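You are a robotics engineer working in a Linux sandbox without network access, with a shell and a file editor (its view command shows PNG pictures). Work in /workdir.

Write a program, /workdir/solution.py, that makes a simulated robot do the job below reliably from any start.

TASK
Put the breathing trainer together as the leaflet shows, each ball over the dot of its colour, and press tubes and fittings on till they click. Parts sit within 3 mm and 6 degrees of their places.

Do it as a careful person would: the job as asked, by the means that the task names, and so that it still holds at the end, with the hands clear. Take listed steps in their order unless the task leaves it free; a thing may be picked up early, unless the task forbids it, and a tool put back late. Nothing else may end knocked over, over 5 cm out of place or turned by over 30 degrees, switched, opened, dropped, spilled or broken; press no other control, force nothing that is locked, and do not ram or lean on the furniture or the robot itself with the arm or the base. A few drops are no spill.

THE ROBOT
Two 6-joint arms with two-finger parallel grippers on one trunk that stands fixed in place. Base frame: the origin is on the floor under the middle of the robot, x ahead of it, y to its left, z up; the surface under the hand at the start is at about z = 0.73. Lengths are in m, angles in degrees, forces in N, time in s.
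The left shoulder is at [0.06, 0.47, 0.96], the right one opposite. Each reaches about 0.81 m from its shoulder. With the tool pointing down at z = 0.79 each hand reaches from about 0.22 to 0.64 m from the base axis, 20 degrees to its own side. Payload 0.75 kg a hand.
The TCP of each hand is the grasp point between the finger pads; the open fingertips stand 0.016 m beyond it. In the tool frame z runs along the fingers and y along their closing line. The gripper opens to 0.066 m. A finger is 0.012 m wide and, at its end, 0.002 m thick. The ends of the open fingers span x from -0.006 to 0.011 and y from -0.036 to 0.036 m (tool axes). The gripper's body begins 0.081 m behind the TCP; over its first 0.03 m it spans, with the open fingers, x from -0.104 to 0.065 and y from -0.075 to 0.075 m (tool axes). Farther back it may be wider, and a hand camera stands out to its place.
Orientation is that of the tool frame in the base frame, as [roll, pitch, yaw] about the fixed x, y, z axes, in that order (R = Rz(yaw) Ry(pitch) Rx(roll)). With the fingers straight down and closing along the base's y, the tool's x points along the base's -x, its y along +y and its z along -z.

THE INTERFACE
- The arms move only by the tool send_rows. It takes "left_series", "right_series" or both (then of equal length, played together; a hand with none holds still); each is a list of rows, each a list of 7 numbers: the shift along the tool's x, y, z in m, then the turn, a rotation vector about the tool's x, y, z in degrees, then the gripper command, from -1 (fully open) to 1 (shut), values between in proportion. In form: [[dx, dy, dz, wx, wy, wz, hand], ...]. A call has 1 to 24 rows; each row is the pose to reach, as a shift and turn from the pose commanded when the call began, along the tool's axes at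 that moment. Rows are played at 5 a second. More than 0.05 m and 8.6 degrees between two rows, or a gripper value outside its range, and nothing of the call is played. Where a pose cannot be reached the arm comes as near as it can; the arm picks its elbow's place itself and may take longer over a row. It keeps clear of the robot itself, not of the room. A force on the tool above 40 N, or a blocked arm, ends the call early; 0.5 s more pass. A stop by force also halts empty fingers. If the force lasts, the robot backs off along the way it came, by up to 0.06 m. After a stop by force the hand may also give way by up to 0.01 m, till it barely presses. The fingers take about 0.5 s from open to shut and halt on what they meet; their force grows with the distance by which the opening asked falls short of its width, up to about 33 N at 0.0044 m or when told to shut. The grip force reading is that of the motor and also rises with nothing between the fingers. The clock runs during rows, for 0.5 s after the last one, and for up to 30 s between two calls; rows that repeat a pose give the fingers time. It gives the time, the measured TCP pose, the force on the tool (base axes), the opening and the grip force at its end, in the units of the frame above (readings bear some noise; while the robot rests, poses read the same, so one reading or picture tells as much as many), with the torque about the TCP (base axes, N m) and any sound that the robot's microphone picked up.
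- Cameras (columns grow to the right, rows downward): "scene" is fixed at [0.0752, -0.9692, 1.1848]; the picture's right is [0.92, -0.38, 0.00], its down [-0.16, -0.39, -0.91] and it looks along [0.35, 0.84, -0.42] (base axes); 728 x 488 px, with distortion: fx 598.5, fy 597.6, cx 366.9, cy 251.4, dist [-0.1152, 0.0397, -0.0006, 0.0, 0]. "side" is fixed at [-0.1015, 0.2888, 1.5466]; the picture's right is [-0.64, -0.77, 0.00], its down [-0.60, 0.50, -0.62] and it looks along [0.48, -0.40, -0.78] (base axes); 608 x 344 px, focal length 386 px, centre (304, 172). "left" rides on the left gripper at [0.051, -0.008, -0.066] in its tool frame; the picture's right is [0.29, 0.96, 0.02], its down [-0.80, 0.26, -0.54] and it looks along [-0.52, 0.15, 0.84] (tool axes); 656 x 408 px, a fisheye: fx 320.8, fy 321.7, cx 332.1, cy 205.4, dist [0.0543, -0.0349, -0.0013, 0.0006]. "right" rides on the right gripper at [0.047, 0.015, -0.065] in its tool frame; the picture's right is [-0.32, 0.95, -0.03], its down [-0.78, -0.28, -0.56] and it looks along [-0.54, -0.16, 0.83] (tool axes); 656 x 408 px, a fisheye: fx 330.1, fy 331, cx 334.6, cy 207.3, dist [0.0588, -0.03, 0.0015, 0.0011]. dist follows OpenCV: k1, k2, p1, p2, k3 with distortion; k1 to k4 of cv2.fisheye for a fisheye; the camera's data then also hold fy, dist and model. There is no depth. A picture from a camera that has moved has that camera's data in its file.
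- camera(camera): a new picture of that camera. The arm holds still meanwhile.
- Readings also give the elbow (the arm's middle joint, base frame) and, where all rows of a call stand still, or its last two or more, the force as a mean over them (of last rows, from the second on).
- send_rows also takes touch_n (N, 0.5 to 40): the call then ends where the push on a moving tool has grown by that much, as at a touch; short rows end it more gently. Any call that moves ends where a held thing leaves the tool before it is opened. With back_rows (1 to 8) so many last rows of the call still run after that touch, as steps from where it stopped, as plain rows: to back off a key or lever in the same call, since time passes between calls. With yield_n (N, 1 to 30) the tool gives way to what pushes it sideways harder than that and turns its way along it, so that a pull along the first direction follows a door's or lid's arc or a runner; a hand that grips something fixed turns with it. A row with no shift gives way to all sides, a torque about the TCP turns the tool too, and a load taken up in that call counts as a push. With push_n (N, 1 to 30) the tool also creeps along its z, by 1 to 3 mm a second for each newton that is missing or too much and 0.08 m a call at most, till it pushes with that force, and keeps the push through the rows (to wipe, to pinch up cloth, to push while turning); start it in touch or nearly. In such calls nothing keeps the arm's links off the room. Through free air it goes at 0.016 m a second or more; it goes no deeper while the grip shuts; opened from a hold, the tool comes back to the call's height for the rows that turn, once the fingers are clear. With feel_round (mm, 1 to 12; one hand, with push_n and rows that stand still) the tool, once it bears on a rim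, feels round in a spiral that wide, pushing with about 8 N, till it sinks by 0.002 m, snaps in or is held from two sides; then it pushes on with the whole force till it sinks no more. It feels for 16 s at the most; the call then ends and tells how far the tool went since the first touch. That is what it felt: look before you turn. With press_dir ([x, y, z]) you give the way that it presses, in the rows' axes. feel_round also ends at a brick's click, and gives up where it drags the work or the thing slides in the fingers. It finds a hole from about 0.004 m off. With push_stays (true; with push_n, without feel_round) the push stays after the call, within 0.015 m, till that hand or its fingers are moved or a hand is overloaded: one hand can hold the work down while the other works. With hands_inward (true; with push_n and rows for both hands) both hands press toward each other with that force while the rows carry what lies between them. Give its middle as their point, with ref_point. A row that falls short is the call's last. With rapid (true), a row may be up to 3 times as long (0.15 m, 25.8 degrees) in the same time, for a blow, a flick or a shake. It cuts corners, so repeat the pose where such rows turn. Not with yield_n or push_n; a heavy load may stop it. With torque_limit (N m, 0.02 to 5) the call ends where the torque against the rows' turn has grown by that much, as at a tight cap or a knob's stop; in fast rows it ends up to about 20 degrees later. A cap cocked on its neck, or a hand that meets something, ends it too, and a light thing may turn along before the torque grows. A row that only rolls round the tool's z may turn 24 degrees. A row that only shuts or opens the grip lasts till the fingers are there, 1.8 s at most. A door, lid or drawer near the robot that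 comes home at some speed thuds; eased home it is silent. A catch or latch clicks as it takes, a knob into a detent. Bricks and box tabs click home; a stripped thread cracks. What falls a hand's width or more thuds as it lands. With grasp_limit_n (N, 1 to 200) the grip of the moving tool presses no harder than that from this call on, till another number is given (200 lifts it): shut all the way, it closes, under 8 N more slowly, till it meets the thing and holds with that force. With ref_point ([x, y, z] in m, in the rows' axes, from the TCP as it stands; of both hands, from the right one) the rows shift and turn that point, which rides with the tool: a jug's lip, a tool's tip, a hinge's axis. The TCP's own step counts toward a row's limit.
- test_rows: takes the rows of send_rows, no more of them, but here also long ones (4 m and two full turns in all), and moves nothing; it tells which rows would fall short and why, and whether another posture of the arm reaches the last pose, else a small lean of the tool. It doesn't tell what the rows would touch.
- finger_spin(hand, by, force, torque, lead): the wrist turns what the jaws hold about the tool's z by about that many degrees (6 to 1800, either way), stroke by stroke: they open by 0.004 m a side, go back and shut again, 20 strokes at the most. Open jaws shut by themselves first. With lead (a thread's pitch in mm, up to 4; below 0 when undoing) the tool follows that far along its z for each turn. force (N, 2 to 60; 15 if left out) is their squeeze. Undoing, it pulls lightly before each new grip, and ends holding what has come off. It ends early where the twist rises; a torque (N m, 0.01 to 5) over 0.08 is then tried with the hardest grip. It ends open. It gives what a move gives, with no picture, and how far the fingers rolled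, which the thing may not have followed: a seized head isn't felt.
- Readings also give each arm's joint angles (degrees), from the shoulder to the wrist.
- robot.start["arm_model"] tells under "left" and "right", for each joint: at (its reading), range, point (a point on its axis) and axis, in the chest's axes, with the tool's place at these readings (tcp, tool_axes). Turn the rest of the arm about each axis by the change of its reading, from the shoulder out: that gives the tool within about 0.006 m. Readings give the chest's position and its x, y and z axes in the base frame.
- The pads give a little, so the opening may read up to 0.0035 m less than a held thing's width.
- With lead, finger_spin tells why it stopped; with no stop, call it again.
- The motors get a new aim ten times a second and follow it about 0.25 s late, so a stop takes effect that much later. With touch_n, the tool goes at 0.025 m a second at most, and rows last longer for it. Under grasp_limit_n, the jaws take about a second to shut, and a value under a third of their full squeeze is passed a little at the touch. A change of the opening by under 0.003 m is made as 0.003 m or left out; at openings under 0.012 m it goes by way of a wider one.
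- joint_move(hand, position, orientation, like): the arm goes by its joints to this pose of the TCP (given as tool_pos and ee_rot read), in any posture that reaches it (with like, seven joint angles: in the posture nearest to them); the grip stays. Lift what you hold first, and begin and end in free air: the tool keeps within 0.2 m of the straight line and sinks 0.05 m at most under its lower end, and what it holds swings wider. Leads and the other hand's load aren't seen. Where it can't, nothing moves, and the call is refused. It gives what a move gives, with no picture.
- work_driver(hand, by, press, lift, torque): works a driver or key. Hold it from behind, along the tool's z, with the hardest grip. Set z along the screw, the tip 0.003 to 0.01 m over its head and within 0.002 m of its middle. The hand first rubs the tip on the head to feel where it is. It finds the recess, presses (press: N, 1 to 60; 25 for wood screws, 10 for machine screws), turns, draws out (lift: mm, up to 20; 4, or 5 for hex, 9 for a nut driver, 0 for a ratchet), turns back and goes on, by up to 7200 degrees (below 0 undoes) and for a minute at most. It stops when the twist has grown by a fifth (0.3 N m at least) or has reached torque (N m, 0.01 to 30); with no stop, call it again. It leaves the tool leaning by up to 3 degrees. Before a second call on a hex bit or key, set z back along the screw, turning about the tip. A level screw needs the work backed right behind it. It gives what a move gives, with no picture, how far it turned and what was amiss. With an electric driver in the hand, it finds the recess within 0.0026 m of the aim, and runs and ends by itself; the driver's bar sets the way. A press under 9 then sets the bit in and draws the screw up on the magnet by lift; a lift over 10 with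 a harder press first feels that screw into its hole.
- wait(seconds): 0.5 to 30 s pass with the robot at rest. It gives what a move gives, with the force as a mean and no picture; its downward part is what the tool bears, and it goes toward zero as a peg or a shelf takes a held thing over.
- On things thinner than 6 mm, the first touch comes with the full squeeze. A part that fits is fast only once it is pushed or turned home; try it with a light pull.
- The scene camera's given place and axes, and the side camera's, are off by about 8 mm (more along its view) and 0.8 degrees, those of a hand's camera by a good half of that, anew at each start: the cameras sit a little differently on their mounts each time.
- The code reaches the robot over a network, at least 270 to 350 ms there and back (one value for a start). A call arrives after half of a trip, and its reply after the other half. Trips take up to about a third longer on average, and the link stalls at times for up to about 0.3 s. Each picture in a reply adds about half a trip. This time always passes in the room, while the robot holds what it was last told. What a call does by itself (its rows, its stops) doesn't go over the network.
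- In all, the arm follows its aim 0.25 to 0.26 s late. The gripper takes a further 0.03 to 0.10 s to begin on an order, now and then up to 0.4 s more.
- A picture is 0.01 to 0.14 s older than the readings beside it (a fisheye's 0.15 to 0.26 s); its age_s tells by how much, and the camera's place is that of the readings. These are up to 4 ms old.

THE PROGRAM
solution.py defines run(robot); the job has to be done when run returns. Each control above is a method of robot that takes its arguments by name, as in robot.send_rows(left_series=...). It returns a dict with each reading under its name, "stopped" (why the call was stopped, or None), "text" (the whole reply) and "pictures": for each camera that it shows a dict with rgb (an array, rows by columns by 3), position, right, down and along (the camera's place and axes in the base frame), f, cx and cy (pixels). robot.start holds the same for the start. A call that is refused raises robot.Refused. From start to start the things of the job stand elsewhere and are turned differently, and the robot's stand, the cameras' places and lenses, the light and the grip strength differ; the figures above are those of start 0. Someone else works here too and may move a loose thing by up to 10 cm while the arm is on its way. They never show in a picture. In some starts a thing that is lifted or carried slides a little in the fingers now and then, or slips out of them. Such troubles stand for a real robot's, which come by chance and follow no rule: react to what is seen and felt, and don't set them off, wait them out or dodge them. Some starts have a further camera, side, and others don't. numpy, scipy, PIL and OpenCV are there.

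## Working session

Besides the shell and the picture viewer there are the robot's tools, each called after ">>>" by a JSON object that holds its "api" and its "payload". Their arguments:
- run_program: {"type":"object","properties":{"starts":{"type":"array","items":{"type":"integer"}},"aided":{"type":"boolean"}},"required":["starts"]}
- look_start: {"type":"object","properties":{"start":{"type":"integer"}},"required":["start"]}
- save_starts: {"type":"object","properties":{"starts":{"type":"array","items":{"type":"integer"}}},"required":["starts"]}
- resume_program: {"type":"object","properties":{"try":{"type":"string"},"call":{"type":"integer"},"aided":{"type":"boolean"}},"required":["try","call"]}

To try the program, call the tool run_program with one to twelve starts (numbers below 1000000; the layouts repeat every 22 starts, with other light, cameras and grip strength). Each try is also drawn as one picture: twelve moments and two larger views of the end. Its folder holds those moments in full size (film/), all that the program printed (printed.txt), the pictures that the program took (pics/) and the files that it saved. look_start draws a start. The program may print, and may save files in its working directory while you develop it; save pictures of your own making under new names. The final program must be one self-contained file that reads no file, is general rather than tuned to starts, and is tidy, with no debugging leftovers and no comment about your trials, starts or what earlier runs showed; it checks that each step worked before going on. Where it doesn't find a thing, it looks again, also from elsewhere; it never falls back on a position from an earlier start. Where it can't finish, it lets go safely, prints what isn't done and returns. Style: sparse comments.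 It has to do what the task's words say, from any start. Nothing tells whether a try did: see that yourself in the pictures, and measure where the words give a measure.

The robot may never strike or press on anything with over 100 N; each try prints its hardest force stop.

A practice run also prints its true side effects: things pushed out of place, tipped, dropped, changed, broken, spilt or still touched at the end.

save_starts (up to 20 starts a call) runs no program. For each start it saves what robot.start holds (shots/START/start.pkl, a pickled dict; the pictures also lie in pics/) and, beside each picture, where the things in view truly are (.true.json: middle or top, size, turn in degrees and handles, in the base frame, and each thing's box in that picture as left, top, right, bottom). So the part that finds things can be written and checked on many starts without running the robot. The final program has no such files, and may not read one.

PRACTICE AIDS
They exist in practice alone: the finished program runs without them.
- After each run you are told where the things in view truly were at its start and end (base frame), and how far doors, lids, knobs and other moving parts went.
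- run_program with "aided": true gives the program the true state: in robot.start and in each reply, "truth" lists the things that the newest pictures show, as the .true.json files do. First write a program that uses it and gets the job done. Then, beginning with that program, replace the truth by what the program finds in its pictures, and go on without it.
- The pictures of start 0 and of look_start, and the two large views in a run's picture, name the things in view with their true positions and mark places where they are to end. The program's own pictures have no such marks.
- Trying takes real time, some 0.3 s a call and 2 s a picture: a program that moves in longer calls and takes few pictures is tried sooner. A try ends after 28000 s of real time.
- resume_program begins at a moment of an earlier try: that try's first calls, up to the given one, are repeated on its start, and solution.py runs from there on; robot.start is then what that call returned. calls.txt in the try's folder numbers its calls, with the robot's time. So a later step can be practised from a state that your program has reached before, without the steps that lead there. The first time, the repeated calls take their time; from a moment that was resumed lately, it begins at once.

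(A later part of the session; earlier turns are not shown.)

```bash
cd /workdir && cat src/c_shape.py src/c_parts.py src/d_view.py
```

```text
# ---------------------------------------------------------------- shapes

# Weights on log RGB that grow from outside an edge to inside it; zero stands for any contrast.
ANY = np.zeros(3)
BRIGHT = np.array([1, 1, 1]) / 0.45
BLUE = np.array([-0.7, -0.3, 1]) / 0.25
LABEL = np.array([1, 0, 0]) / 0.4
DOT = np.array([0, 0, -1]) / 0.4
TEAL = np.array([-1, 0.4, 0.6]) / 0.35
TINT = np.array([-0.2, -0.8, 1]) / 0.05
FLANK = np.array([0.1, -1, 0.5]) / 0.055
COLOURS = {"red": np.array([1, -0.7, -0.3]) / 0.6, "yellow": np.array([0.4, 0.6, -1]) / 0.5,
           "green": np.array([-0.3, 1, -0.7]) / 0.25}


def ring(hx, hy, corner):
    """Points round an ellipse (no corner given) or a rounded rectangle, and their tangents."""
    if corner is None:
        t = np.linspace(0, 2 * np.pi, int(np.clip(2 * max(hx, hy), 12, 32)), endpoint=False)
        P, D = np.c_[hx * np.cos(t), hy * np.sin(t)], np.c_[-hx * np.sin(t), hy * np.cos(t)]
    else:
        P, D = [], []
        for k, (a, b) in enumerate([(hx, hy), (hy, hx)] * 2):
            y = np.linspace(corner - b, b - corner, int((b - corner) / 2.5) + 3)[1:-1]
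            t = np.linspace(0, np.pi / 2, 6)[1:-1] if corner else np.zeros(0)
            R = turn(2, k * np.pi / 2)[:2, :2].T
            P.append(np.r_[np.c_[a + 0 * y, y], np.c_[np.cos(t), np.sin(t)] * corner + [a - corner, b - corner]] @ R)
            D.append(np.r_[np.c_[0 * y, 1 + 0 * y], np.c_[-np.sin(t), np.cos(t)]] @ R)
        P, D = np.concatenate(P), np.concatenate(D)
    return np.c_[P, 0 * P[:, 0]], unit(np.c_[D, 0 * D[:, 0]])


class Piece:
    """An upright prism or frustum, in mm. `rims` says whether its lower and upper rims show."""

    def __init__(self, z0, z1, hx, hy=None, corner=None, at=(0, 0), top=None, rims=(True, True)):
        hy = hx if hy is None else hy
        self.z, self.at, self.rims, self.corner = (z0, z1), np.array(at, float), rims, corner
        self.half = np.array([(hx, hy), top or (hx, hy)], float)
        rim, self.tangent = ring(hx, hy, corner)
        self.low = rim + [*at, z0]
        self.high = rim * [*(self.half[1] / self.half[0]), 0] + [*at, z1]
        self.normal = unit(np.cross(self.tangent, self.high - self.low))

    def distance(self, P):
        z0, z1 = self.z
        half = self.half[0]
        if (half != self.half[1]).any():
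            half = half + np.clip((P[..., 2:] - z0) / (z1 - z0), 0, 1) * (self.half[1] - half)
        r = half.min(-1) if self.corner is None else self.corner
        dx, dy = np.abs(P[..., 0] - self.at[0]) - half[..., 0] + r, np.abs(P[..., 1] - self.at[1]) - half[..., 1] + r
        side = np.hypot(np.maximum(dx, 0), np.maximum(dy, 0)) + np.minimum(np.maximum(dx, dy), 0) - r
        end = np.maximum(z0 - P[..., 2], P[..., 2] - z1)
        return np.hypot(np.maximum(side, 0), np.maximum(end, 0)) + np.minimum(np.maximum(side, end), 0)

    def flanks(self, eye):
        """The lines along which the side turns away from the eye."""
        f = (self.normal * (eye - self.low)).sum(1)
        n = int((self.z[1] - self.z[0]) / 3)
        for i in np.nonzero((f * np.roll(f, -1) < 0) & (n > 1))[0]:
            j = (i + 1) % len(f)
            a, b, out = [V[i] + (V[j] - V[i]) * f[i] / (f[i] - f[j]) for V in (self.low, self.high, self.normal)]
            yield a + (b - a) * (np.arange(n)[:, None] + 0.5) / n, unit(b - a), out


class Shape:
    """Pieces and flat marks. `edges` gives what a camera sees: points, outward normals and contrasts."""
    STEPS = np.r_[1.5, 3.5, np.arange(6, 125, 6)]
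    scale = 0.965

    def __init__(self, pieces, contrast=ANY, marks=(), bands=(), inner=ANY, scale=None):
        if scale:
            self.scale = scale
        self.pieces, self.contrast, self.marks, self.bands, self.inner = pieces, contrast, marks, bands, inner
        self.corners = np.concatenate([V for p in pieces for V in (p.low, p.high)])
        self.height = self.corners[:, 2].max()

    def size(self, mm):
        return np.asarray(mm) * self.scale * MM

    def middle(self, T):
        return apply(T, self.size(EZ * self.height / 2))

    def distance(self, P):
        return self.size(np.min([p.distance(P / self.size(1)) for p in self.pieces], 0))

    def blocked(self, P, way):
        steps = self.STEPS[self.STEPS < np.ptp(self.corners, axis=0).max()]
        return (self.distance(self.size(P[:, None] + way[:, None] * steps[:, None])) < -0.1 * MM).any(1)

    def lines(self, eye):
        for p in self.pieces:
            front = (p.normal * (eye - p.low)).sum(1) > 0
            for shown, rim, sign, z in zip(p.rims, (p.low, p.high), (-1, 1), p.z):
                cap = sign * (eye[2] - z) > 0
                if shown and cap:
                    yield rim[~front], p.tangent[~front], p.normal[~front] * [1, 1, 0], self.contrast
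                    if self.inner is not None:
                        yield rim[front], p.tangent[front], p.normal[front] * [1, 1, 0], self.inner
                elif shown:
                    yield rim[front], p.tangent[front], sign * (p.high - p.low)[front], self.contrast
            for line in p.flanks(eye):
                yield *line, self.contrast
        for mark, contrast in self.marks:
            if (eye[2] - mark.z[0]) * (mark.z[1] - mark.z[0]) > 0:
                yield mark.low, mark.tangent, mark.normal, contrast
        for band, contrast in self.bands:
            front = (band.normal * unit(eye - band.low)).sum(1) > 0.2
            for rim, sign in ((band.low, -1), (band.high, 1)):
                yield rim[front], band.tangent[front], sign * EZ, contrast

    def raw_edges(self, eye):
        lines = [np.broadcast_arrays(*line) for line in self.lines(eye)]
        P, tangent, out, contrast = (np.concatenate(part) for part in zip(*lines))
        back = unit(eye - P)
        m = unit(np.cross(tangent, back))
        return P, m * np.sign((m * out).sum(1, keepdims=True)), contrast, back

    def edges(self, eye):
        P, m, contrast, back = self.raw_edges(eye / self.size(1))
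        seen = ~self.blocked(P + 0.3 * m, back)
        inner = self.blocked(P + m, -back) & (contrast == self.contrast).all(1)
        if self.inner is None:
            seen &= ~inner
        else:
            contrast[inner] = self.inner
        return self.size(P[seen]), m[seen], contrast[seen]


class Ball(Shape):
    def edges(self, eye):
        r = self.size(self.height / 2)
        d = norm(eye - r * EZ)
        t = np.linspace(0, 2 * np.pi, 32, endpoint=False)
        m = np.c_[np.cos(t), np.sin(t), 0 * t] * np.sqrt(1 - (r / d) ** 2) + EZ * r / d
        m = m @ along(0, eye - r * EZ)[:3, :3].T
        return r * (EZ + m), m, np.tile(self.contrast, (len(m), 1))


class Tube(Shape):
    """Clear, dark at its flanks, with a band round each end that shows all the way round."""

    def lines(self, eye):
        for line in self.pieces[0].flanks(eye):
            yield *line, self.contrast
        for band, contrast in self.bands:
            yield band.low, band.tangent, -EZ, contrast
            yield band.high, band.tangent, EZ, contrast

    def edges(self, eye):
        P, m, contrast, _ = self.raw_edges(eye / self.size(1))
        return self.size(P), m, contrast


PLATE, POST_AT, SPIGOT_AT = 16, (-68.6, 20), (-60.5, -28.4)
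COLLARS = [(20.1 + 46.4 * k, 20) for k in (-1, 0, 1)]
DOTS = [(x, -17.3) for x, _ in COLLARS]
LOW, HIGH, NEITHER = (True, False), (False, True), (False, False)


def mark(z, hx, contrast, facing=1, **shape):
    return Piece(z, z + facing * 0.1, hx, **shape), contrast * facing


BASE = Shape([Piece(0, PLATE, 90, 48.8, corner=14), Piece(PLATE, 116.7, 11, at=POST_AT, rims=HIGH),
              Piece(PLATE, 21.5, 11.5, at=SPIGOT_AT, rims=HIGH), Piece(21.5, 34.8, 7.8, at=SPIGOT_AT, rims=HIGH),
              *[Piece(PLATE, 27.8, 21.1, at=at, rims=HIGH) for at in COLLARS]], BLUE,
             [*[mark(PLATE, 7.85, DOT, at=at) for at in DOTS],
              *[mark(PLATE, 20.35, LABEL, hy=18.35, corner=0, at=(x, -25.4)) for x, _ in DOTS],
              *[mark(27.8, 18.1, -BRIGHT, at=at) for at in COLLARS], mark(116.7, 7, -BRIGHT, at=POST_AT)], inner=None)
SEAT = Shape([Piece(0, 22, 13.5)], ANY, [mark(22, 5.2, -BRIGHT)], inner=BRIGHT)
TUBE = Tube([Piece(0, 100, 17)], FLANK, bands=[(Piece(z, z + 4, 17), ANY) for z in (0, 96)])
TUBE_CORE = Shape([Piece(1, 99, 14.5)], TINT, inner=None)
BALLS = {name: Ball([Piece(0, 24, 12)], contrast) for name, contrast in COLOURS.items()}
HEAD = Shape([Piece(9.8, 24, 87, 20.8, corner=14)], BLUE)
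LETTERING = [("BREATHE", -65, -6), ("IN", -2, 10), ("SLOWLY", 14, 65)]
FILTER = Shape([Piece(0, 11.5, 11.5, rims=LOW), Piece(11.5, 15, 19, top=(22, 22), rims=LOW), Piece(15, 23, 22, rims=NEITHER),
                Piece(23, 26.5, 22, top=(19, 19)), Piece(26.5, 36.5, 7.3, rims=LOW), Piece(36.5, 38, 7.3, top=(6, 6), rims=HIGH)],
               bands=[(Piece(16, 21, 21.6), TEAL)])
NECK = Shape([Piece(0, 13, 11.4, rims=LOW), Piece(13, 59, 11, rims=HIGH), Piece(59, 67, 6, rims=NEITHER),
              Piece(67, 69, 6, top=(4.7, 4.7), rims=HIGH)], TEAL, inner=None)
MOUTHPIECE = Shape([Piece(0, 12, 10.4, rims=LOW), Piece(12, 30, 10.4, top=(14.1, 5.5), rims=NEITHER),
                    Piece(30, 46, 14.1, 5.5, top=(14.3, 5.5), rims=HIGH)])

SHEET = Piece(0, 6, 135, 100, corner=11, rims=HIGH)
BOARDS = [Shape([SHEET, *[Piece(6, z, r, at=(x, y)) for x, r, z in ((91, 14, 14), (-91, 9, 10)) for y in (-67, 0, 67)]],
                np.array([0.6, 0, 0.4]) / 0.3),
          Shape([SHEET, *[Piece(6, 13, 8, at=(-60, y)) for y in (-67, 0, 67)]], np.array([-1, 0, 0.3]) / 0.3)]
LEAFLET = Shape([Piece(-3, 0, 210, 148.5, corner=0, rims=HIGH)], BLUE * 2,
                [mark(0, 62, BLUE, hy=33, corner=10, at=(98, -103))], scale=1.0)

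# Where a part is gripped: its axis, the heights along it, how far the fingertips pass it, and its width there.
Hold = namedtuple("Hold", "at heights depth width")
HOLDS = {BASE: Hold(POST_AT, [100], 7, 22), SEAT: Hold((0, 0), [18.5], 3.5, 27), TUBE: Hold((0, 0), [76, 88, 62], 8, 34),
         HEAD: Hold((0, 0), [17], 5, 42), FILTER: Hold((0, 0), [20], 4.5, 44), NECK: Hold((0, 0), [37, 48, 26], 5, 22),
         MOUTHPIECE: Hold((0, 0), [33, 22, 10], 3.5, 28), **{ball: Hold((0, 0), [12], 4.5, 24) for ball in BALLS.values()}}

# ---------------------------------------------------------------- pictures

# A finger's extent in x and y at some distances behind its tip, in mm.
FINGER = {0: (-5, 5.2, -0.2, 1.5), 50: (-22.8, 15.1, 4.3, 23.1), 51: (-23, 21, 4, 24), 56: (-26, 30, 4, 28),
          72: (-29, 31, 4, 32), 95: (-22, 22, 4, 32)}


def camera_frame(picture):
    axes = np.array([picture["right"], picture["down"], picture["along"]]).T
    return frame(Rotation.from_matrix(axes).as_matrix(), picture["position"])


def sample(image, uv, how=cv2.INTER_LINEAR):
    """Image values at any array of pixel positions; zero outside."""
    flat = uv.reshape(-1, 2).astype(np.float32)
    padded = np.concatenate([flat, np.zeros((-len(flat) % 1024 + 1024, 2), np.float32)]).reshape(-1, 1024, 2)
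    out = cv2.remap(image, padded, None, how)
    return out.reshape(-1, *image.shape[2:])[:len(flat)].reshape(*uv.shape[:-1], *image.shape[2:])


def finger_hulls(gap):
    """Point clouds round the tapering end and round the root of each finger."""
    for side, depths in itertools.product((1, -1), ((0, 50), (51, 56, 72, 95))):
        yield np.array([(x * MM, side * (gap / 2 + y * MM), -d * MM)
                        for d in depths for x in FINGER[d][:2] for y in FINGER[d][2:]])


class View:
    """A hand camera's picture with the arm's state at the time."""

    def __init__(self, picture, arm):
        self.rgb, self.arm, self.q, self.gap = picture["rgb"], arm, arm.q.copy(), arm.gap
        self.f, self.c = np.array([picture["f"], picture["fy"]]), np.array([picture["cx"], picture["cy"]])
        self.k = picture["dist"]
        self.maps = {}
        v, u = np.indices(self.rgb.shape[:2])
        self.lit = (np.hypot(u - self.c[0], v - self.c[1]) < 320).astype(np.uint8)
        self.lit[[0, -1]] = 0
        self.place()

    def place(self):
        self.T, self.clear = self.arm.eye, self.lit
        self.clear = self.cover(*finger_hulls(self.gap)).clear
        self.T = self.arm.pose(self.q) @ self.arm.eye

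    def bend(self, t2):
        k = self.k
        return 1 + t2 * (k[0] + t2 * (k[1] + t2 * (k[2] + t2 * k[3])))

    def project(self, P):
        r = np.hypot(P[..., 0], P[..., 1]) + 1e-9
        t = np.minimum(np.arctan2(r, P[..., 2]), 1.5)
        return P[..., :2] * (t * self.bend(t * t) / r)[..., None] * self.f + self.c

    def pixels(self, P):
        return self.project(apply(inv(self.T), P))

    def shows(self, P):
        return sample(self.clear, self.pixels(P), cv2.INTER_NEAREST) > 0

    def blurred(self, sigma):
        if sigma not in self.maps:
            self.maps[sigma] = cv2.GaussianBlur(self.rgb.astype(np.float32), (0, 0), sigma)
        return self.maps[sigma]

    def cover(self, *clouds, grow=3):
        """A copy of this view in which the hulls of these point clouds count as hidden."""
        other = copy.copy(self)
        mask = np.zeros_like(self.clear)
        for P in clouds:
            P = apply(inv(self.T), P)
            P = unit(P[P[:, 2] > MM])
            if len(P) > 2:
                rim = P[cv2.convexHull(np.float32(P[:, :2] / P[:, 2:]), returnPoints=False)[:, 0]]
                rim = np.linspace(rim, np.roll(rim, -1, 0), 12, axis=1).reshape(-1, 3)
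                cv2.fillPoly(mask, [self.project(rim).round().astype(np.int32)], 1)
        other.clear = self.clear * (1 - cv2.dilate(mask, np.ones((2 * grow + 1,) * 2)))
        return other

    def without(self, things):
        return self.cover(*[apply(T, shape.size(np.r_[p.low, p.high])) for shape, T in things for p in shape.pieces])

    def riding(self):
        """This view in the frame of its hand."""
        other = copy.copy(self)
        other.T = self.arm.eye
        return other
```

```bash
cd /workdir && cat src/e_fit.py src/f_calib.py
```

```text
# ---------------------------------------------------------------- fitting shapes to edges

OPPONENTS = np.array([[1.7, 1.7, 1.7], [4.7, -4.7, 0], [2.7, 2.7, -5.4]], np.float32).T


def response(d, contrast):
    """How well a step in log colour suits an edge's contrast, from -1 to 1."""
    if contrast.ndim == 1 and contrast.any():
        return np.tanh(d @ contrast.astype(d.dtype))
    plain = np.sqrt(np.square(d @ OPPONENTS) @ np.ones(3, d.dtype)) - 0.15
    return np.tanh(plain if contrast.ndim == 1 else np.where(contrast.any(-1), (d * contrast).sum(-1), plain))


def outline(view, shape, T):
    """The shape's edges in the camera's frame, with the step that moves each by one pixel."""
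    A = inv(view.T) @ T
    P, m, contrast = shape.edges(inv(A)[:3, 3])
    X = apply(A, P)
    return P, X, m @ A[:3, :3].T * norm(X, axis=1, keepdims=True) / view.f[0], contrast


def measure(view, X, step, contrast, reach):
    """Offset in pixels and strength of the best edge near each point, and which points are in sight."""
    s = np.arange(-reach - 2, reach + 2.01, 0.5)
    uv = view.project(X[:, None] + s[:, None] * step[:, None])
    colour, clear = sample(view.blurred(0.8), uv), sample(view.clear, uv, cv2.INTER_NEAREST)
    slope = norm(colour[:, 2:] - colour[:, :-2], axis=2)[:, 2:-2]
    a, b, c = slope[:, :-2], slope[:, 1:-1], slope[:, 2:]
    s, clear = s[4:-4], clear[:, 4:-4]
    strength = response(np.log((colour[:, :-8] + 8) / (colour[:, 8:] + 8)), contrast[:, None]) * (b >= c) * (b > a) * clear
    i = np.arange(len(X)), (strength * np.exp(-0.5 * (s / reach) ** 2)).argmax(1)
    offset = s[i[1]] + 0.25 * (a - c)[i] / np.minimum((a - 2 * b + c)[i], -1e-6)
    return offset, np.where(strength[i] > 0.2, strength[i], 0), clear[:, len(s) // 2] > 0


def doubt(T, spread):
    """Covariance of a small move about the origin that is made of shifts and turns along the axes of T."""
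    R = T[:3, :3]
    modes = np.block([[R, np.cross(T[:3, 3], R.T).T], [0 * R, R]]) * spread
    return modes @ modes.T


class Bundle:
    """Small moves about a pivot that lay shapes on their edges.

    Each term is (view, shape, pose, signs); the signs say how each move shifts that shape against that view.
    """

    def __init__(self, terms, pivot, doubts, reaches, start=0.0):
        stiffness = inv(block_diag(*doubts))
        self.pivot, self.x = pivot, np.zeros(len(stiffness)) + start
        for reach in reaches:
            rows = [self.rows(*term, reach) for term in terms]
            J, r, w, _ = map(np.concatenate, zip(*rows))
            step = 0 * self.x
            for width in (reach / 2, reach / 3, reach / 4):
                weight = 0.5 * w / (1 + ((r - J @ step) / width) ** 2)
                self.information = J.T @ (weight[:, None] * J)
                step = np.linalg.solve(self.information + stiffness, J.T @ (weight * r) - stiffness @ self.x)
            self.x = self.x + step
        self.tally = np.array([(w @ np.exp(-0.5 * ((r - J @ step) / 0.8) ** 2), seen.sum()) for J, r, w, seen in rows])
        self.support, self.seen = self.tally.sum(0)
        self.score = self.support / (self.seen + 10)

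    def move(self, signs):
        return shift(self.pivot) @ from_twist(np.dot(signs, self.x.reshape(-1, 6))) @ shift(-self.pivot)

    def rows(self, view, shape, T, signs, reach):
        T = self.move(signs) @ T
        P, X, step, contrast = outline(view, shape, T)
        offset, strength, seen = measure(view, X, step, contrast, reach)
        n = step @ view.T[:3, :3].T / ((step ** 2).sum(1, keepdims=True) + 1e-18)
        return np.kron(signs, np.c_[n, np.cross(apply(T, P) - self.pivot, n)]), offset, strength * seen, seen


class Fit(Bundle):
    """One pose refined against edges; `spread` is the prior on shifts and turns along the working frame's axes."""

    def __init__(self, views, shape, T, spread, reaches=(6, 4, 3, 2, 2), prior=None):
        prior = T if prior is None else prior
        pivot = shape.middle(prior)
        start = to_twist(shift(-pivot) @ T @ inv(prior) @ shift(pivot))
        super().__init__([(v, shape, prior, [1]) for v in views], pivot, [doubt(np.eye(4), spread)], reaches, start)
        self.T = self.move([1]) @ prior


def rate(views, shape, T, moves, blur=2.0):
    """Edge response of the shape at each of the poses moves @ T."""
    total, count = 0, 10
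    for view in views:
        _, X, step, contrast = outline(view, shape, T)
        keep = slice(None, None, len(X) // 150 + 1)
        A = inv(view.T) @ moves @ view.T
        inside, outside = (view.project(apply(A, X[keep] + k * blur * step[keep])) for k in (-1, 1))
        clear = sample(view.clear, inside, cv2.INTER_NEAREST) * sample(view.clear, outside, cv2.INTER_NEAREST)
        image = np.log(view.blurred(0.6 * blur) + 8)
        total = total + (response(sample(image, inside) - sample(image, outside), contrast[keep]) * clear).sum(1)
        count = count + clear.sum(1)
    return total / (0.5 * count + 0.5 * np.max(count))


def nudges(pivot, *ranges):
    """All combinations of shifts and turns about a pivot; each range is (limit, step), or None."""
    grids = [np.arange(-r[0], r[0] * 1.001, r[1]) if r else [0.0] for r in ranges]
    x = np.stack(np.meshgrid(*grids), -1).reshape(-1, 6)
    return shift(pivot) @ frame(Rotation.from_rotvec(x[:, 3:]).as_matrix(), x[:, :3]) @ shift(-pivot)


def scan(views, shape, rest, area, yaws, count, level=None, cell=2 * MM):
    """Best places for a shape that lies as `rest` does, from the views laid flat at the height of its edges."""
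    P, m, contrast = shape.edges(apply(inv(rest), shape.middle(rest) + [1e-3, 2e-3, 0.4]))
    P, m = apply(rest, P), m @ rest[:3, :3].T
    level = np.median(P[:, 2]) if level is None else level
    keep = np.nonzero(np.abs(P[:, 2] - level) < 14 * MM)[0]
    keep = keep[::len(keep) // 120 + 1]
    P, angle, (kinds, kind) = P[keep], np.arctan2(m[keep, 1], m[keep, 0]), np.unique(contrast[keep], axis=0, return_inverse=True)
    pad = int(norm(P[:, :2], axis=1).max() / cell) + 2
    xs, ys = (np.arange(low - pad * cell, high + pad * cell, cell) for low, high in area)
    grid = np.stack(np.broadcast_arrays(xs[:, None], ys, level), -1)
    total, weight = np.zeros((len(kinds), 16, len(xs), len(ys)), np.float32), 0
    for view in views:
        uv = view.pixels(grid)
        down = unit(view.T[:3, 3] - grid)[..., 2]
        clear = cv2.erode(sample(view.clear, uv, cv2.INTER_NEAREST), np.ones((3, 3))) * np.clip(3 * down - 1.6, 0, 1)
        if not clear.any():
            continue
        flat = cv2.GaussianBlur(np.log(sample(view.blurred(0.8), uv) + 8), (0, 0), 0.6)
        dx, dy = np.gradient(-2.4 * flat, axis=(0, 1))
        for k in range(8):
            d = dx * float(np.cos(k * np.pi / 8)) + dy * float(np.sin(k * np.pi / 8))
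            for i, contrast in enumerate(kinds):
                r = response(d, contrast) * clear.astype(np.float32)
                total[i, k] += r
                total[i, k + 8] += -r if contrast.any() else r
        weight = weight + clear
    total /= weight + 0.3
    best = np.full((len(xs) - 2 * pad, len(ys) - 2 * pad), -1, np.float32)
    best_yaw = np.zeros_like(best)
    for yaw in yaws:
        at = np.round(apply(turn(2, yaw), P)[:, :2] / cell).astype(int) + pad
        bins = np.round((angle + yaw) / (np.pi / 8)).astype(int) % 16
        score = sum(total[i, k, x:x + best.shape[0], y:y + best.shape[1]] for i, k, (x, y) in zip(kind, bins, at)) / len(P)
        best_yaw[score > best], best = yaw, np.maximum(best, score)
    i, j = np.nonzero((best == cv2.dilate(best, np.ones((9, 9)))) & (best > 0.05))
    order = np.argsort(-best[i, j])[:count]
    return [shift(xs[a + pad], ys[b + pad], 0) @ turn(2, float(best_yaw[a, b])) @ rest for a, b in zip(i[order], j[order])]


# ---------------------------------------------------------------- calibration

class Fingers(Shape):
    """The three straight edges of each fingertip's silhouette, with the fingers open."""
    CORNERS = np.array([[11.4, 15.5, -32.3], [5, 0.55, 0.8], [-4.8, 0, -0.7], [-21.5, 4.6, -47.3]])

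    def __init__(self, gap):
        self.gap, self.height = gap, 0

    def lines(self, eye):
        for side in (1, -1):
            Q = (self.CORNERS + [0, self.gap / 2 / MM, 0]) * [1, side, 1]
            for a, b, n, margin in zip(Q, Q[1:], (14, 6, 16), (0.07, 0.25, 0.07)):
                P = a + (b - a) * np.linspace(margin, 1 - margin, n)[:, None]
                yield P, unit(b - a), P - Q.mean(0), -BRIGHT / 4

    def edges(self, eye):
        P, m, contrast, _ = self.raw_edges(eye / MM)
        return P * MM, m, contrast


def find_eye(arm, views):
    """Places the camera against the fingertips, from the brightest of several pictures at each pixel."""
    view = views[0].riding()
    view.rgb, view.maps, view.clear = np.max([v.rgb for v in views], 0), {}, view.lit
    shape = Fingers(view.gap)
    moves = nudges(np.zeros(3), *[(12 * MM, 2 * MM)] * 3, None, None, None)
    T = moves[rate([view], shape, np.eye(4), moves, blur=5.0).argmax()]
    fit = Fit([view], shape, T, [6 * MM] * 3 + [0.4 * DEG] * 3, (8, 6, 4, 3, 2, 2), prior=np.eye(4))
    if fit.score > 0.3:
        arm.eye = inv(fit.T) @ arm.eye
    return fit


ARM_SPREAD = np.r_[np.array([0.5, 0.7, 0.7, 1.5, 1.5, 1.5]) * DEG, np.array([1e-3, 0.04, 0.1, 0.3, 0.3, 1e-3]) * DEG,
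                   [2 * MM] * 3, [0.2 * DEG] * 3, [2 * MM] * 3, [0.3 * DEG] * 3]


def adjust(arms, sightings, epochs):
    """Joint errors, table height and size that make the base stand still within each epoch."""
    _, first, epochs = np.unique(epochs, return_index=True, return_inverse=True)
    seen = np.array([s.seen for s in sightings])
    places = [s.view.T @ s.seen for s in sightings]
    x0 = np.r_[np.zeros(24 * len(arms)), 0.73, 0.965,
               np.ravel([(*places[i][:2, 3], yaw_of(places[i])) for i in first])]
    q = np.array([s.view.q for s in sightings])
    owner = np.array([arms.index(s.view.arm) for s in sightings])
    weights = np.array([s.weights for s in sightings])
    n = 24 * len(arms)

    def errors(x):
        cameras = np.zeros_like(seen)
        for k, arm in enumerate(arms):
            arm.calibrate(x[24 * k:24 * k + 24] * ARM_SPREAD)
            cameras[owner == k] = arm.pose(q[owner == k]) @ arm.eye
        spots = x[n + 2:].reshape(-1, 3)[epochs]
        expected = inv(cameras) @ shift(np.c_[spots[:, :2], np.full(len(spots), x[n])]) @ turn(2, spots[:, 2])
        miss = np.c_[expected[:, :3, 3] / x[n + 1] - seen[:, :3, 3], to_twist(expected @ inv(seen))[:, 3:]]
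        return np.einsum("nij,nj->ni", weights, miss)

    def residuals(x):
        e = errors(x)
        size = (e ** 2).sum(1, keepdims=True) + 1e-9
        return np.r_[(e * np.sqrt(25 * np.log1p(size / 25) / size)).ravel(), x[:n], (x[n] - 0.73) / 0.01, (x[n + 1] - 0.965) / 0.04]

    solution = least_squares(residuals, x0, x_scale="jac", max_nfev=25)
    return 2 * solution.cost, solution.x, norm(errors(solution.x), axis=1)


def calibrate(arms, sightings):
    """Calibrates the arms, allowing for the base having been pushed between two pictures; gives the table's height."""
    epochs = np.array([s.epoch for s in sightings])
    best = adjust(arms, sightings, epochs)
    if (best[2] > 6).sum() > 1 or best[2][-1] > 6:
        jumps = norm(np.diff([(s.view.T @ s.seen)[:2, 3] for s in sightings], axis=0), axis=1) * (np.diff(epochs) == 0)
        for k in np.argsort(-jumps)[:4]:
            split = epochs + (np.arange(len(epochs)) > k)
            trial = adjust(arms, sightings, split)
            if trial[0] + 30 < best[0]:
                best = (trial[0] + 30, *trial[1:])
                for s, epoch in zip(sightings, split):
                    s.epoch = epoch
    x = best[1]
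    for k, arm in enumerate(arms):
        arm.calibrate(x[24 * k:24 * k + 24] * ARM_SPREAD)
    table, Shape.scale = x[24 * len(arms):][:2]
    return table, shift(*x[-3:-1], table) @ turn(2, x[-1])


class Sighting:
    """The base at unit size in one camera's frame, and how far to trust that."""

    def __init__(self, view, fit):
        self.view, self.T, self.epoch = view, fit.T, 0
        self.seen = inv(view.T) @ fit.T
        self.seen[:3, 3] /= Shape.scale
        lever = np.eye(6)
        lever[:3, 3:] = np.cross(np.eye(3), fit.T[:3, 3] - BASE.middle(fit.T)).T
        A = np.kron(np.eye(2), view.T[:3, :3].T) @ lever
        spread = A @ inv(fit.information + np.eye(6)) @ A.T + np.diag(np.square([0.5 * MM] * 3 + [0.12 * DEG] * 3))
        self.weights = np.linalg.cholesky(inv(spread)).T


def sight_base(view, table):
    """The bare base's fit in one view, or None."""
    starts = scan([view], BASE, shift(0, 0, table), ((0.22, 0.66), (-0.36, 0.2)), np.arange(0, 360, 5) * DEG, 2,
                  table + BASE.size(PLATE), 3 * MM)
    fits = [Fit([view], BASE, T, [20 * MM] * 3 + [5 * DEG] * 3, (9, 6, 4, 3, 2, 2)) for T in starts]
    return max((f for f in fits if f.score > 0.5 and f.support > 70), key=lambda f: f.support, default=None)
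```

```bash
cd /workdir && cat src/g_find.py src/h_plan.py src/i_bench.py
```

```text
# ---------------------------------------------------------------- finding the loose parts

BOARD = 5.5 * MM
RESTING = [15 * MM, 15 * MM, 2.5 * MM, 6 * DEG, 6 * DEG, 15 * DEG]
STILL = np.eye(4)[None]


def lying(shape, z):
    """On its side along x, with its own y axis upright."""
    T = turn(1, (97 if shape is MOUTHPIECE else 90) * DEG) @ turn(2, np.pi / 2)
    return shift(0, 0, z - apply(T, shape.size(shape.corners))[:, 2].min()) @ shift(-shape.middle(T) * [1, 1, 0]) @ T


def guesses(views, shape, z, area, count):
    """Rough poses of the shape, for each way in which it may rest."""
    half, full = np.arange(0, 180, 6) * DEG, np.arange(0, 360, 10) * DEG
    up, top = shift(0, 0, z), z + shape.size(shape.height)
    if shape is TUBE:
        return (scan(views, TUBE_CORE, lying(TUBE, z), area, half, count, cell=3 * MM)
                + scan(views, TUBE, lying(TUBE, z), area, half, count) + scan(views, TUBE, up, area, [0.0], count, top))
    if shape in (NECK, MOUTHPIECE):
        return scan(views, shape, lying(shape, z), area, full, count)
    return scan(views, shape, up, area, half if shape is HEAD else [0.0], count, top if shape is SEAT else None)


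def best_views(views, shape, T, count=4):
    def merit(view):
        eye = view.T[:3, 3] - shape.middle(T)
        return view.shows(apply(T, shape.size(shape.corners[::3]))).mean() ** 2 * unit(eye)[2] / norm(eye)
    ranked = sorted(((merit(v), k) for k, v in enumerate(views)), reverse=True)
    return [views[k] for m, k in ranked[:count] if m > 0.25 * ranked[0][0]]


def inside(shape, T):
    return shape.middle(T) + 4 * MM * np.r_[np.eye(3), -np.eye(3)]


def colour_at(views, P):
    """The median log colour at some points."""
    seen = np.concatenate([sample(v.blurred(0.8), v.pixels(P))[v.shows(P)] for v in views])
    return np.log(np.median(seen, 0) + 5) if len(seen) else np.zeros(3)


def colour_name(colour):
    r, g, b = colour
    if r - g > 0.6 and r - b > 0.5:
        return "red"
    if min(r, g) - b > 0.6 and abs(r - g) < 0.45:
        return "yellow"
    return "green" if g - r > 0.35 and g - b > 0.1 else None


def colour_order(views, spots):
    """The names of the three colours as they show at three spots."""
    colours = [colour_at(views, p + 2.5 * MM * np.r_[np.eye(3), -np.eye(3)] * [1, 1, 0]) for p in spots]
    return max(itertools.permutations(COLOURS), key=lambda names: sum(unit(COLOURS[n]) @ c for n, c in zip(names, colours)))


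def tube_score(views, T):
    """High only where both flanks, the end bands and the tint all show."""
    support, seen = np.zeros(3), np.array([15, 15, 50.0])
    for view in views:
        P, X, step, contrast = outline(view, TUBE, T)
        offset, strength, clear = measure(view, X, step, contrast, 2)
        kind = np.where(contrast.any(1), P[:, :2] @ P[0, :2] > 0, 2)
        support += np.bincount(kind, strength * np.exp(-0.5 * (offset / 0.8) ** 2), 3)
        seen += np.bincount(kind, clear, 3)
    flank, other_flank, bands = support / seen
    return 1.4 * np.cbrt(min(flank, other_flank) * bands * rate(views, TUBE_CORE, T, STILL, 3.5)[0])


def refine(views, shape, T, spread=RESTING, reaches=(5, 4, 3, 2, 2)):
    """The best fit near T, scored by the part's colour as well as its edges."""
    starts = [T]
    if shape is TUBE and abs(T[2, 2]) < 0.5:
        starts = T @ nudges(np.zeros(3), None, None, (8 * MM, 4 * MM), None, None, None)
    elif shape is TUBE:
        starts = T @ nudges(np.zeros(3), (5 * MM, 5 * MM), (5 * MM, 5 * MM), None, None, None, None)
    elif shape in (SEAT, FILTER) and T[2, 2] > 0.9:
        top = shape.size(0.7 * shape.height * EZ)
        round_ = turn(2, np.arange(0, 360, 60) * DEG)
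        starts = [T, *(T @ shift(top) @ round_ @ turn(0, 17 * DEG) @ inv(round_) @ shift(-top))]
    fits = [Fit(views, shape, start, spread, reaches) for start in starts]
    fit = max(fits, key=lambda f: f.score - 0.2 * angle_between(f.T[:3, 2], T[:3, 2]))
    if shape is TUBE:
        fit.score = tube_score(views, fit.T)
    elif isinstance(shape, Ball):
        fit.score *= BALLS.get(colour_name(colour_at(views, inside(shape, fit.T)))) is shape
    return fit


def legibility(views, T):
    """How well the lettering on the head reads if the head lies at T."""
    ink = np.zeros((32, 272), np.float32)
    for word, first, last in LETTERING:
        glyphs = cv2.putText(np.zeros((80, 400), np.uint8), word, (10, 60), cv2.FONT_HERSHEY_SIMPLEX, 2, 255, 8)
        x, y, w, h = cv2.boundingRect(glyphs)
        ink[6:26, 136 + 2 * first:136 + 2 * last] = cv2.resize(glyphs[y:y + h, x:x + w], (2 * (last - first), 20))
    top = np.stack(np.broadcast_arrays(np.arange(-72, 72, 0.5), np.arange(11, -11, -0.5)[:, None], HEAD.height), -1)
    top = apply(T, HEAD.size(top))

    def detail(image):
        return cv2.GaussianBlur(image, (0, 0), 1.5) - cv2.GaussianBlur(image, (0, 0), 10, sigmaY=1.5)

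    seen = [detail(sample(v.blurred(0.3)[..., 0], v.pixels(top))) * cv2.erode(np.float32(v.shows(top)), np.ones((5, 31)))
            for v in views]
    return sum(cv2.matchTemplate(image, detail(ink), cv2.TM_CCORR_NORMED).max() for image in seen)


def overlap(a, b):
    (shape, T), (other, pose) = a, b
    spine = apply(T, shape.size(np.outer(np.linspace(0.15, 0.85, 8) * shape.height, EZ)))
    return other.distance(apply(inv(pose), spine)).min() < 4 * MM


def find_parts(views, wanted, table, area, taken):
    """Poses for as many of the wanted shapes as show, each in a place of its own; the clear ones come last."""
    found, wanted = [], list(wanted)
    for clear in (False, True):
        fits = []
        for shape in dict.fromkeys(s for s in wanted if (s is TUBE) == clear):
            for T in guesses(views, shape, table + BOARD / 2, area, 3 * wanted.count(shape) + 3):
                near = best_views(views, shape, T)
                if near:
                    fit = refine(near, shape, T)
                    fits.append((fit.score * (1 if len(near) > 1 else 0.75), shape, fit.T, near))
        for score, shape, T, near in sorted(fits, key=lambda f: -f[0]):
            if shape in wanted and score > 0.37 and not any(overlap((shape, T), other) for other in taken + found):
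                if shape is HEAD and legibility(near, T) < legibility(near, T @ turn(2, np.pi)):
                    T = T @ turn(2, np.pi)
                wanted.remove(shape)
                found.append((shape, T))
        views = [v.without([t for t in taken + found if t[0] is not TUBE]) for v in views]
    return found


def find_fixtures(views, table):
    """The two boards and the leaflet."""
    found = []
    for shape, area in zip(BOARDS, (((0.28, 0.58), (-0.1, 0.34)), ((0.28, 0.6), (-0.54, -0.12)))):
        plate = Shape(shape.pieces[:1], shape.contrast)
        starts = scan(views, plate, shift(0, 0, table), area, np.arange(-36, 37, 2) * DEG, 3, cell=3 * MM)
        fits = [Fit(views, plate, T, [10 * MM, 10 * MM, MM, 0.2 * DEG, 0.2 * DEG, 3 * DEG], (5, 3, 2)) for T in starts]
        found += [(shape, f.T) for f in sorted(fits, key=lambda f: -f.score)[:1] if f.score > 0.3]
    T = shift(0.61, -0.13, table) @ turn(2, -np.pi / 2) @ turn(0, 60 * DEG) @ shift(0, 0.1485, 0)
    moves = nudges(T[:3, 3], (0.13, 0.01), (0.225, 0.0125), None, None, None, (16 * DEG, 4 * DEG))
    T = moves[rate(views, LEAFLET, T, moves, 6.0).argmax()] @ T
    fit = Fit(views, LEAFLET, T, [20 * MM, 20 * MM, 3 * MM, 0.3 * DEG, DEG, 4 * DEG], (9, 6, 4, 3))
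    return found + [(LEAFLET, fit.T) if fit.score > 0.35 else UNSEEN[1]]


# ---------------------------------------------------------------- planning

STAND = Shape([Piece(740, 835, 400, 900, corner=0, at=(-208, 0))], ANY, scale=1.0), np.eye(4)
UNSEEN = [(Shape([Piece(0, 855, 900, corner=0)], ANY, scale=1.0), np.eye(4)),
          (Shape([Piece(-50, 0, 170, 900, corner=0)], ANY, scale=1.0), shift(0.58, 0, 0.87) @ turn(1, -60 * DEG))]
OTHER_HAND = Shape([Piece(-85, 0, 34, 68, corner=0, top=(8, 38)), Piece(-155, -70, 95, 80, corner=30, at=(-24, 0)),
                    Piece(-260, -150, 42)], ANY, scale=1.0)
FOREARM = Shape([Piece(0, 300, 45)], ANY, scale=1.0)
PALM = np.array([*[(x, y, -101, 22) for x in (-17, 9) for y in (-60, -30, 0, 30, 60)],
                 *[(x, y, z, r) for x, z, r in ((51, -85, 18), (-90, -122, 23), (-98, -138, 23)) for y in (-10, 10)],
                 (35, 0, -105, 20), (-58, 0, -128, 26), *[(-4, 0, -z, 35) for z in (135, 175, 215, 245)]]) * MM
LIFTS = np.array([0, 12, 35, 70]) * MM


def soft(x, hard, easy):
    """A cost that is zero from `easy` up, one at `hard`, and endless below."""
    return np.where(x >= hard, np.clip((easy - x) / (easy - hard), 0, 1) ** 2, np.inf)


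def strain(q):
    """Cost of a posture near a joint limit, a stretched elbow or a straight wrist."""
    limits = soft(np.minimum(q - JOINT_LOW, JOINT_HIGH - q), 4 * DEG, 16 * DEG).sum(-1)
    wrist = np.abs(q[..., 4])
    return (limits + soft(q[..., 2], 36 * DEG, 62 * DEG) + soft(wrist, 10 * DEG, 30 * DEG)
            + soft(-wrist, -102 * DEG, -92 * DEG) + soft(-np.abs(q[..., 3]), -np.pi, -0.5))


def hand_spheres(gap):
    fingers = []
    for depth in (0, 6, 13, 21, 30, 40, 52, 62, 72, 85):
        x0, x1, *ys = (np.interp(depth, list(FINGER), column) for column in np.transpose(list(FINGER.values())))
        fingers += [(x * MM, side * (gap / 2 + y * MM), -depth * MM, 0)
                    for x in np.linspace(x0, x1, 2 + int((x1 - x0) / 14)) for y in ys for side in (1, -1)]
    return np.r_[fingers, PALM]


def part_spheres(shape, T):
    P = [(p.low + (p.high - p.low) * u)[::2] for p in shape.pieces for u in np.linspace(0, 1, 2 + int(np.ptp(p.z) / 20))]
    sole = shape.pieces[0]
    P = np.concatenate(P + [sole.low[::2] * [1, u, 1] for u in np.arange(0, 0.9, 14 / sole.half[0, 1])])
    return np.c_[apply(T, shape.size(P)), np.zeros(len(P))]


class Space:
    """The table and the things that a hand has to keep off."""

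    def __init__(self, table, things):
        self.table, self.things = table, [STAND, *things]

    def clearance(self, T, spheres, far=40 * MM):
        P = apply(T.reshape(-1, 4, 4), spheres[:, :3])
        r = np.broadcast_to(spheres[:, 3], P.shape[:2])
        d = np.minimum(P[..., 2] - r - self.table, far)
        for shape, pose in self.things:
            box = apply(pose, shape.size(shape.corners))
            low, high = box.min(0) - far, box.max(0) + far
            near = P[..., 2] - r < high[2]
            for k in (0, 1):
                near &= (P[..., k] + r > low[k]) & (P[..., k] - r < high[k])
            d[near] = np.minimum(d[near], shape.distance(apply(inv(pose), P[near])) - r[near])
        return d.min(1).reshape(T.shape[:-2])

    def descent(self, arm, T, spheres, lifts=LIFTS):
        """Cost of coming straight down to each pose, and the posture at the bottom."""
        path = shift(np.outer(lifts, EZ))[:, None] @ T.reshape(-1, 4, 4)
        Q = arm.postures(path)
        cost = strain(Q).max(0) + soft(-np.abs(np.diff(Q, axis=0)).max((0, -1)), -40 * DEG, -20 * DEG)
        q, cost = Q[0, np.arange(len(cost)), cost.argmin(1)], cost.min(1)
        for lifted in path:
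            ok = np.isfinite(cost)
            cost[ok] += soft(self.clearance(lifted[ok], spheres, 10 * MM), 0, 7 * MM) * 1.5
        return cost.reshape(T.shape[:-2]), q.reshape(*T.shape[:-2], 6)

    def hidden(self, eyes, point):
        """From 0 to 1, how nearly something stands between each eye and the point."""
        rays = point + unit(eyes - point)[:, None] * np.arange(0.03, 0.2, 0.012)[:, None]
        return np.clip(1 - self.clearance(shift(rays), np.zeros((1, 4))).min(1) / (10 * MM), 0, 1)

    def viewpoint(self, arm, point, distance, dislike):
        """A posture that has the point in the clear part of the hand's picture, or None; `dislike` rates camera places."""
        round_, lean = (a.ravel() for a in np.meshgrid(np.arange(0, 360, 20) * DEG, np.arange(3, 65, 10) * DEG))
        eyes = shift(point) @ turn(2, round_) @ turn(1, np.pi + lean) @ shift(0, 0, -distance)
        sight = along(arm.eye[:3, 3], arm.eye[:3, :3] @ [0, -0.27, 1], EX)
        T = eyes[:, None] @ turn(2, np.arange(0, 360, 20) * DEG) @ inv(sight)
        Q = arm.postures(T)
        cost = strain(Q) + np.nan_to_num(0.1 * np.abs(Q - arm.q).sum(-1) + 0.3 * np.abs(Q[..., 5]))
        cost += dislike(eyes[:, :3, 3])[:, None, None]
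        ok = np.isfinite(cost).any(-1)
        cost[ok] += soft(self.clearance(T[ok], hand_spheres(WIDEST)), 20 * MM, 35 * MM)[:, None]
        best = np.unravel_index(cost.argmin(), cost.shape)
        return Q[best] if np.isfinite(cost[best]) else None

    def passable(self, arm, route, spheres):
        path = np.concatenate([np.linspace(a, b, int(np.abs(b - a).max() / (2 * DEG)) + 2) for a, b in zip(route, route[1:])])
        T = arm.pose(path)
        room = self.clearance(T, spheres)
        gone = np.r_[0, np.cumsum(norm(np.diff(T[:, :3, 3], axis=0), axis=1))]
        wanted = np.minimum(room[0] + 0.15 * gone, room[-1] + 0.15 * (gone[-1] - gone))
        return (room > np.minimum(wanted - 4 * MM, 22 * MM)).all()

    def route(self, arm, goal, spheres):
        """Postures to pass through on the way to the goal."""
        start, up = arm.q, -np.eye(6)[1] * DEG
        options = [[]]
        for a in (6, 12, 20, 30):
            options += [[(start + goal) / 2 + 1.5 * a * up], [goal + a * up], [start + a * up]]
            options += [[start + a * up, goal + b * up] for b in (6, 12, 20, 30)]
        dice = np.random.default_rng(0)
        for _ in range(150):
            options.append([q + dice.normal(size=6) * [5, 8, 10, 15, 15, 15] * DEG + 15 * up for q in (start, goal)])
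        for vias in options:
            if all(np.isfinite(strain(q)) for q in vias) and self.passable(arm, [start, *vias, goal], spheres):
                return [*vias, goal]
        raise Trouble("no free way for the hand")


def grips(shape, upright):
    """Hand poses on a part, by height and tilt along the first axis and by turn along the second, and a cost for each row."""
    hold = HOLDS[shape]
    tilts = np.arange(-50, 51, 10) if upright else np.r_[np.arange(-110, -29, 10), np.arange(30, 111, 10)]
    rank, tilt = (a.ravel() for a in np.meshgrid(range(len(hold.heights)), tilts * DEG))
    G = shift(shape.size(np.outer(np.take(hold.heights, rank), EZ))) @ turn(1, np.pi + tilt) @ shift(0, 0, hold.depth * MM)
    spins = {HEAD: [0, 180], MOUTHPIECE: [90, 270]}.get(shape, range(0, 360, 15))
    return shift(shape.size([*hold.at, 0])) @ turn(2, np.array(spins) * DEG) @ G[:, None], 0.37 * tilt ** 2 + 0.2 * rank ** 2


def likenesses(shape):
    """The turns of a part that leave it looking the same."""
    if shape in (HEAD, BASE):
        return np.eye(4)[None]
    spins = turn(2, np.arange(0, 360, 180 if shape is MOUTHPIECE else 15) * DEG)
    if isinstance(shape, Ball):
        middle = shift(shape.middle(np.eye(4)))
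        return (middle @ spins[:, None] @ turn(1, np.arange(-60, 61, 15) * DEG) @ inv(middle)).reshape(-1, 4, 4)
    return spins


# ---------------------------------------------------------------- moving and looking

class Bench:
    """The two arms and what is known to stand on the table; things are pairs of a shape and a pose."""

    def __init__(self, robot):
        self.robot = robot
        self.arms = [Arm(robot, side) for side in ("left", "right")]
        self.table, self.base = 0.73, None
        self.fixtures, self.loose, self.fitted = list(UNSEEN), [], []
        self.dice = np.random.default_rng(0)

    def trainer(self, base=None):
        base = self.base if base is None else base
        if base is None or any(arm.held and arm.held[0] is BASE for arm in self.arms):
            return []
        return [(BASE, base), *[(shape, base @ home) for shape, home in self.fitted]]

    def other(self, arm):
        return self.arms[arm is self.arms[0]]

    def space(self, arm=None, but=None):
        """What this arm has to keep off; with no arm given, what is on the table."""
        things = self.fixtures + self.loose + self.trainer()
        if arm:
            other = self.other(arm)
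            things += [(OTHER_HAND, other.pose()), (FOREARM, other.root @ chain(other.q)[0])]
            things += [(other.held[0], other.pose() @ other.held[1])] if other.held else []
        return Space(self.table, [t for t in things if t[1] is not but])

    def swing(self, arm, q, halvings=3):
        try:
            arm.swing(q)
        except self.robot.Refused:
            if not halvings:
                raise
            self.swing(arm, (arm.q + q) / 2, halvings - 1)
            self.swing(arm, q, halvings - 1)
        if arm.stopped:
            raise Trouble("a move was stopped")

    def travel(self, arm, goal):
        spheres = hand_spheres(arm.gap)
        for q in self.space(arm).route(arm, goal, np.r_[spheres, part_spheres(*arm.held)] if arm.held else spheres):
            self.swing(arm, q)

    @staticmethod
    def parked(arm):
        return np.abs(arm.q - arm.rest).max() < 4 * DEG

    def park(self, arm):
        if not self.parked(arm):
            self.travel(arm, arm.rest)

    def picture(self, arm):
        arm.note(self.robot.wait(seconds=0.5))
        arm.check_grip()
        return View(self.robot.camera(camera=arm.side)["pictures"][arm.side], arm)

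    def look(self, arm, sights):
        """Pictures of (point, distance, direction) sights, one by one, as far as the arm can get them."""
        self.park(self.other(arm))
        for point, distance, way in sights:
            q = self.space(arm).viewpoint(arm, point, distance, lambda eyes: 3 * angle_between(point - eyes, np.array(way)))
            if q is not None:
                self.travel(arm, q)
                arm.open(WIDEST)
                yield self.picture(arm)

    def look_round(self, arm, point, distance, leans):
        """Pictures of a point, leaning by so much along and across the arm's reach."""
        out = unit((point - arm.shoulder[:3, 3]) * [1, 1, 0])
        return self.look(arm, [(point, distance, a * out + b * np.cross(EZ, out) - EZ) for a, b in leans])
```

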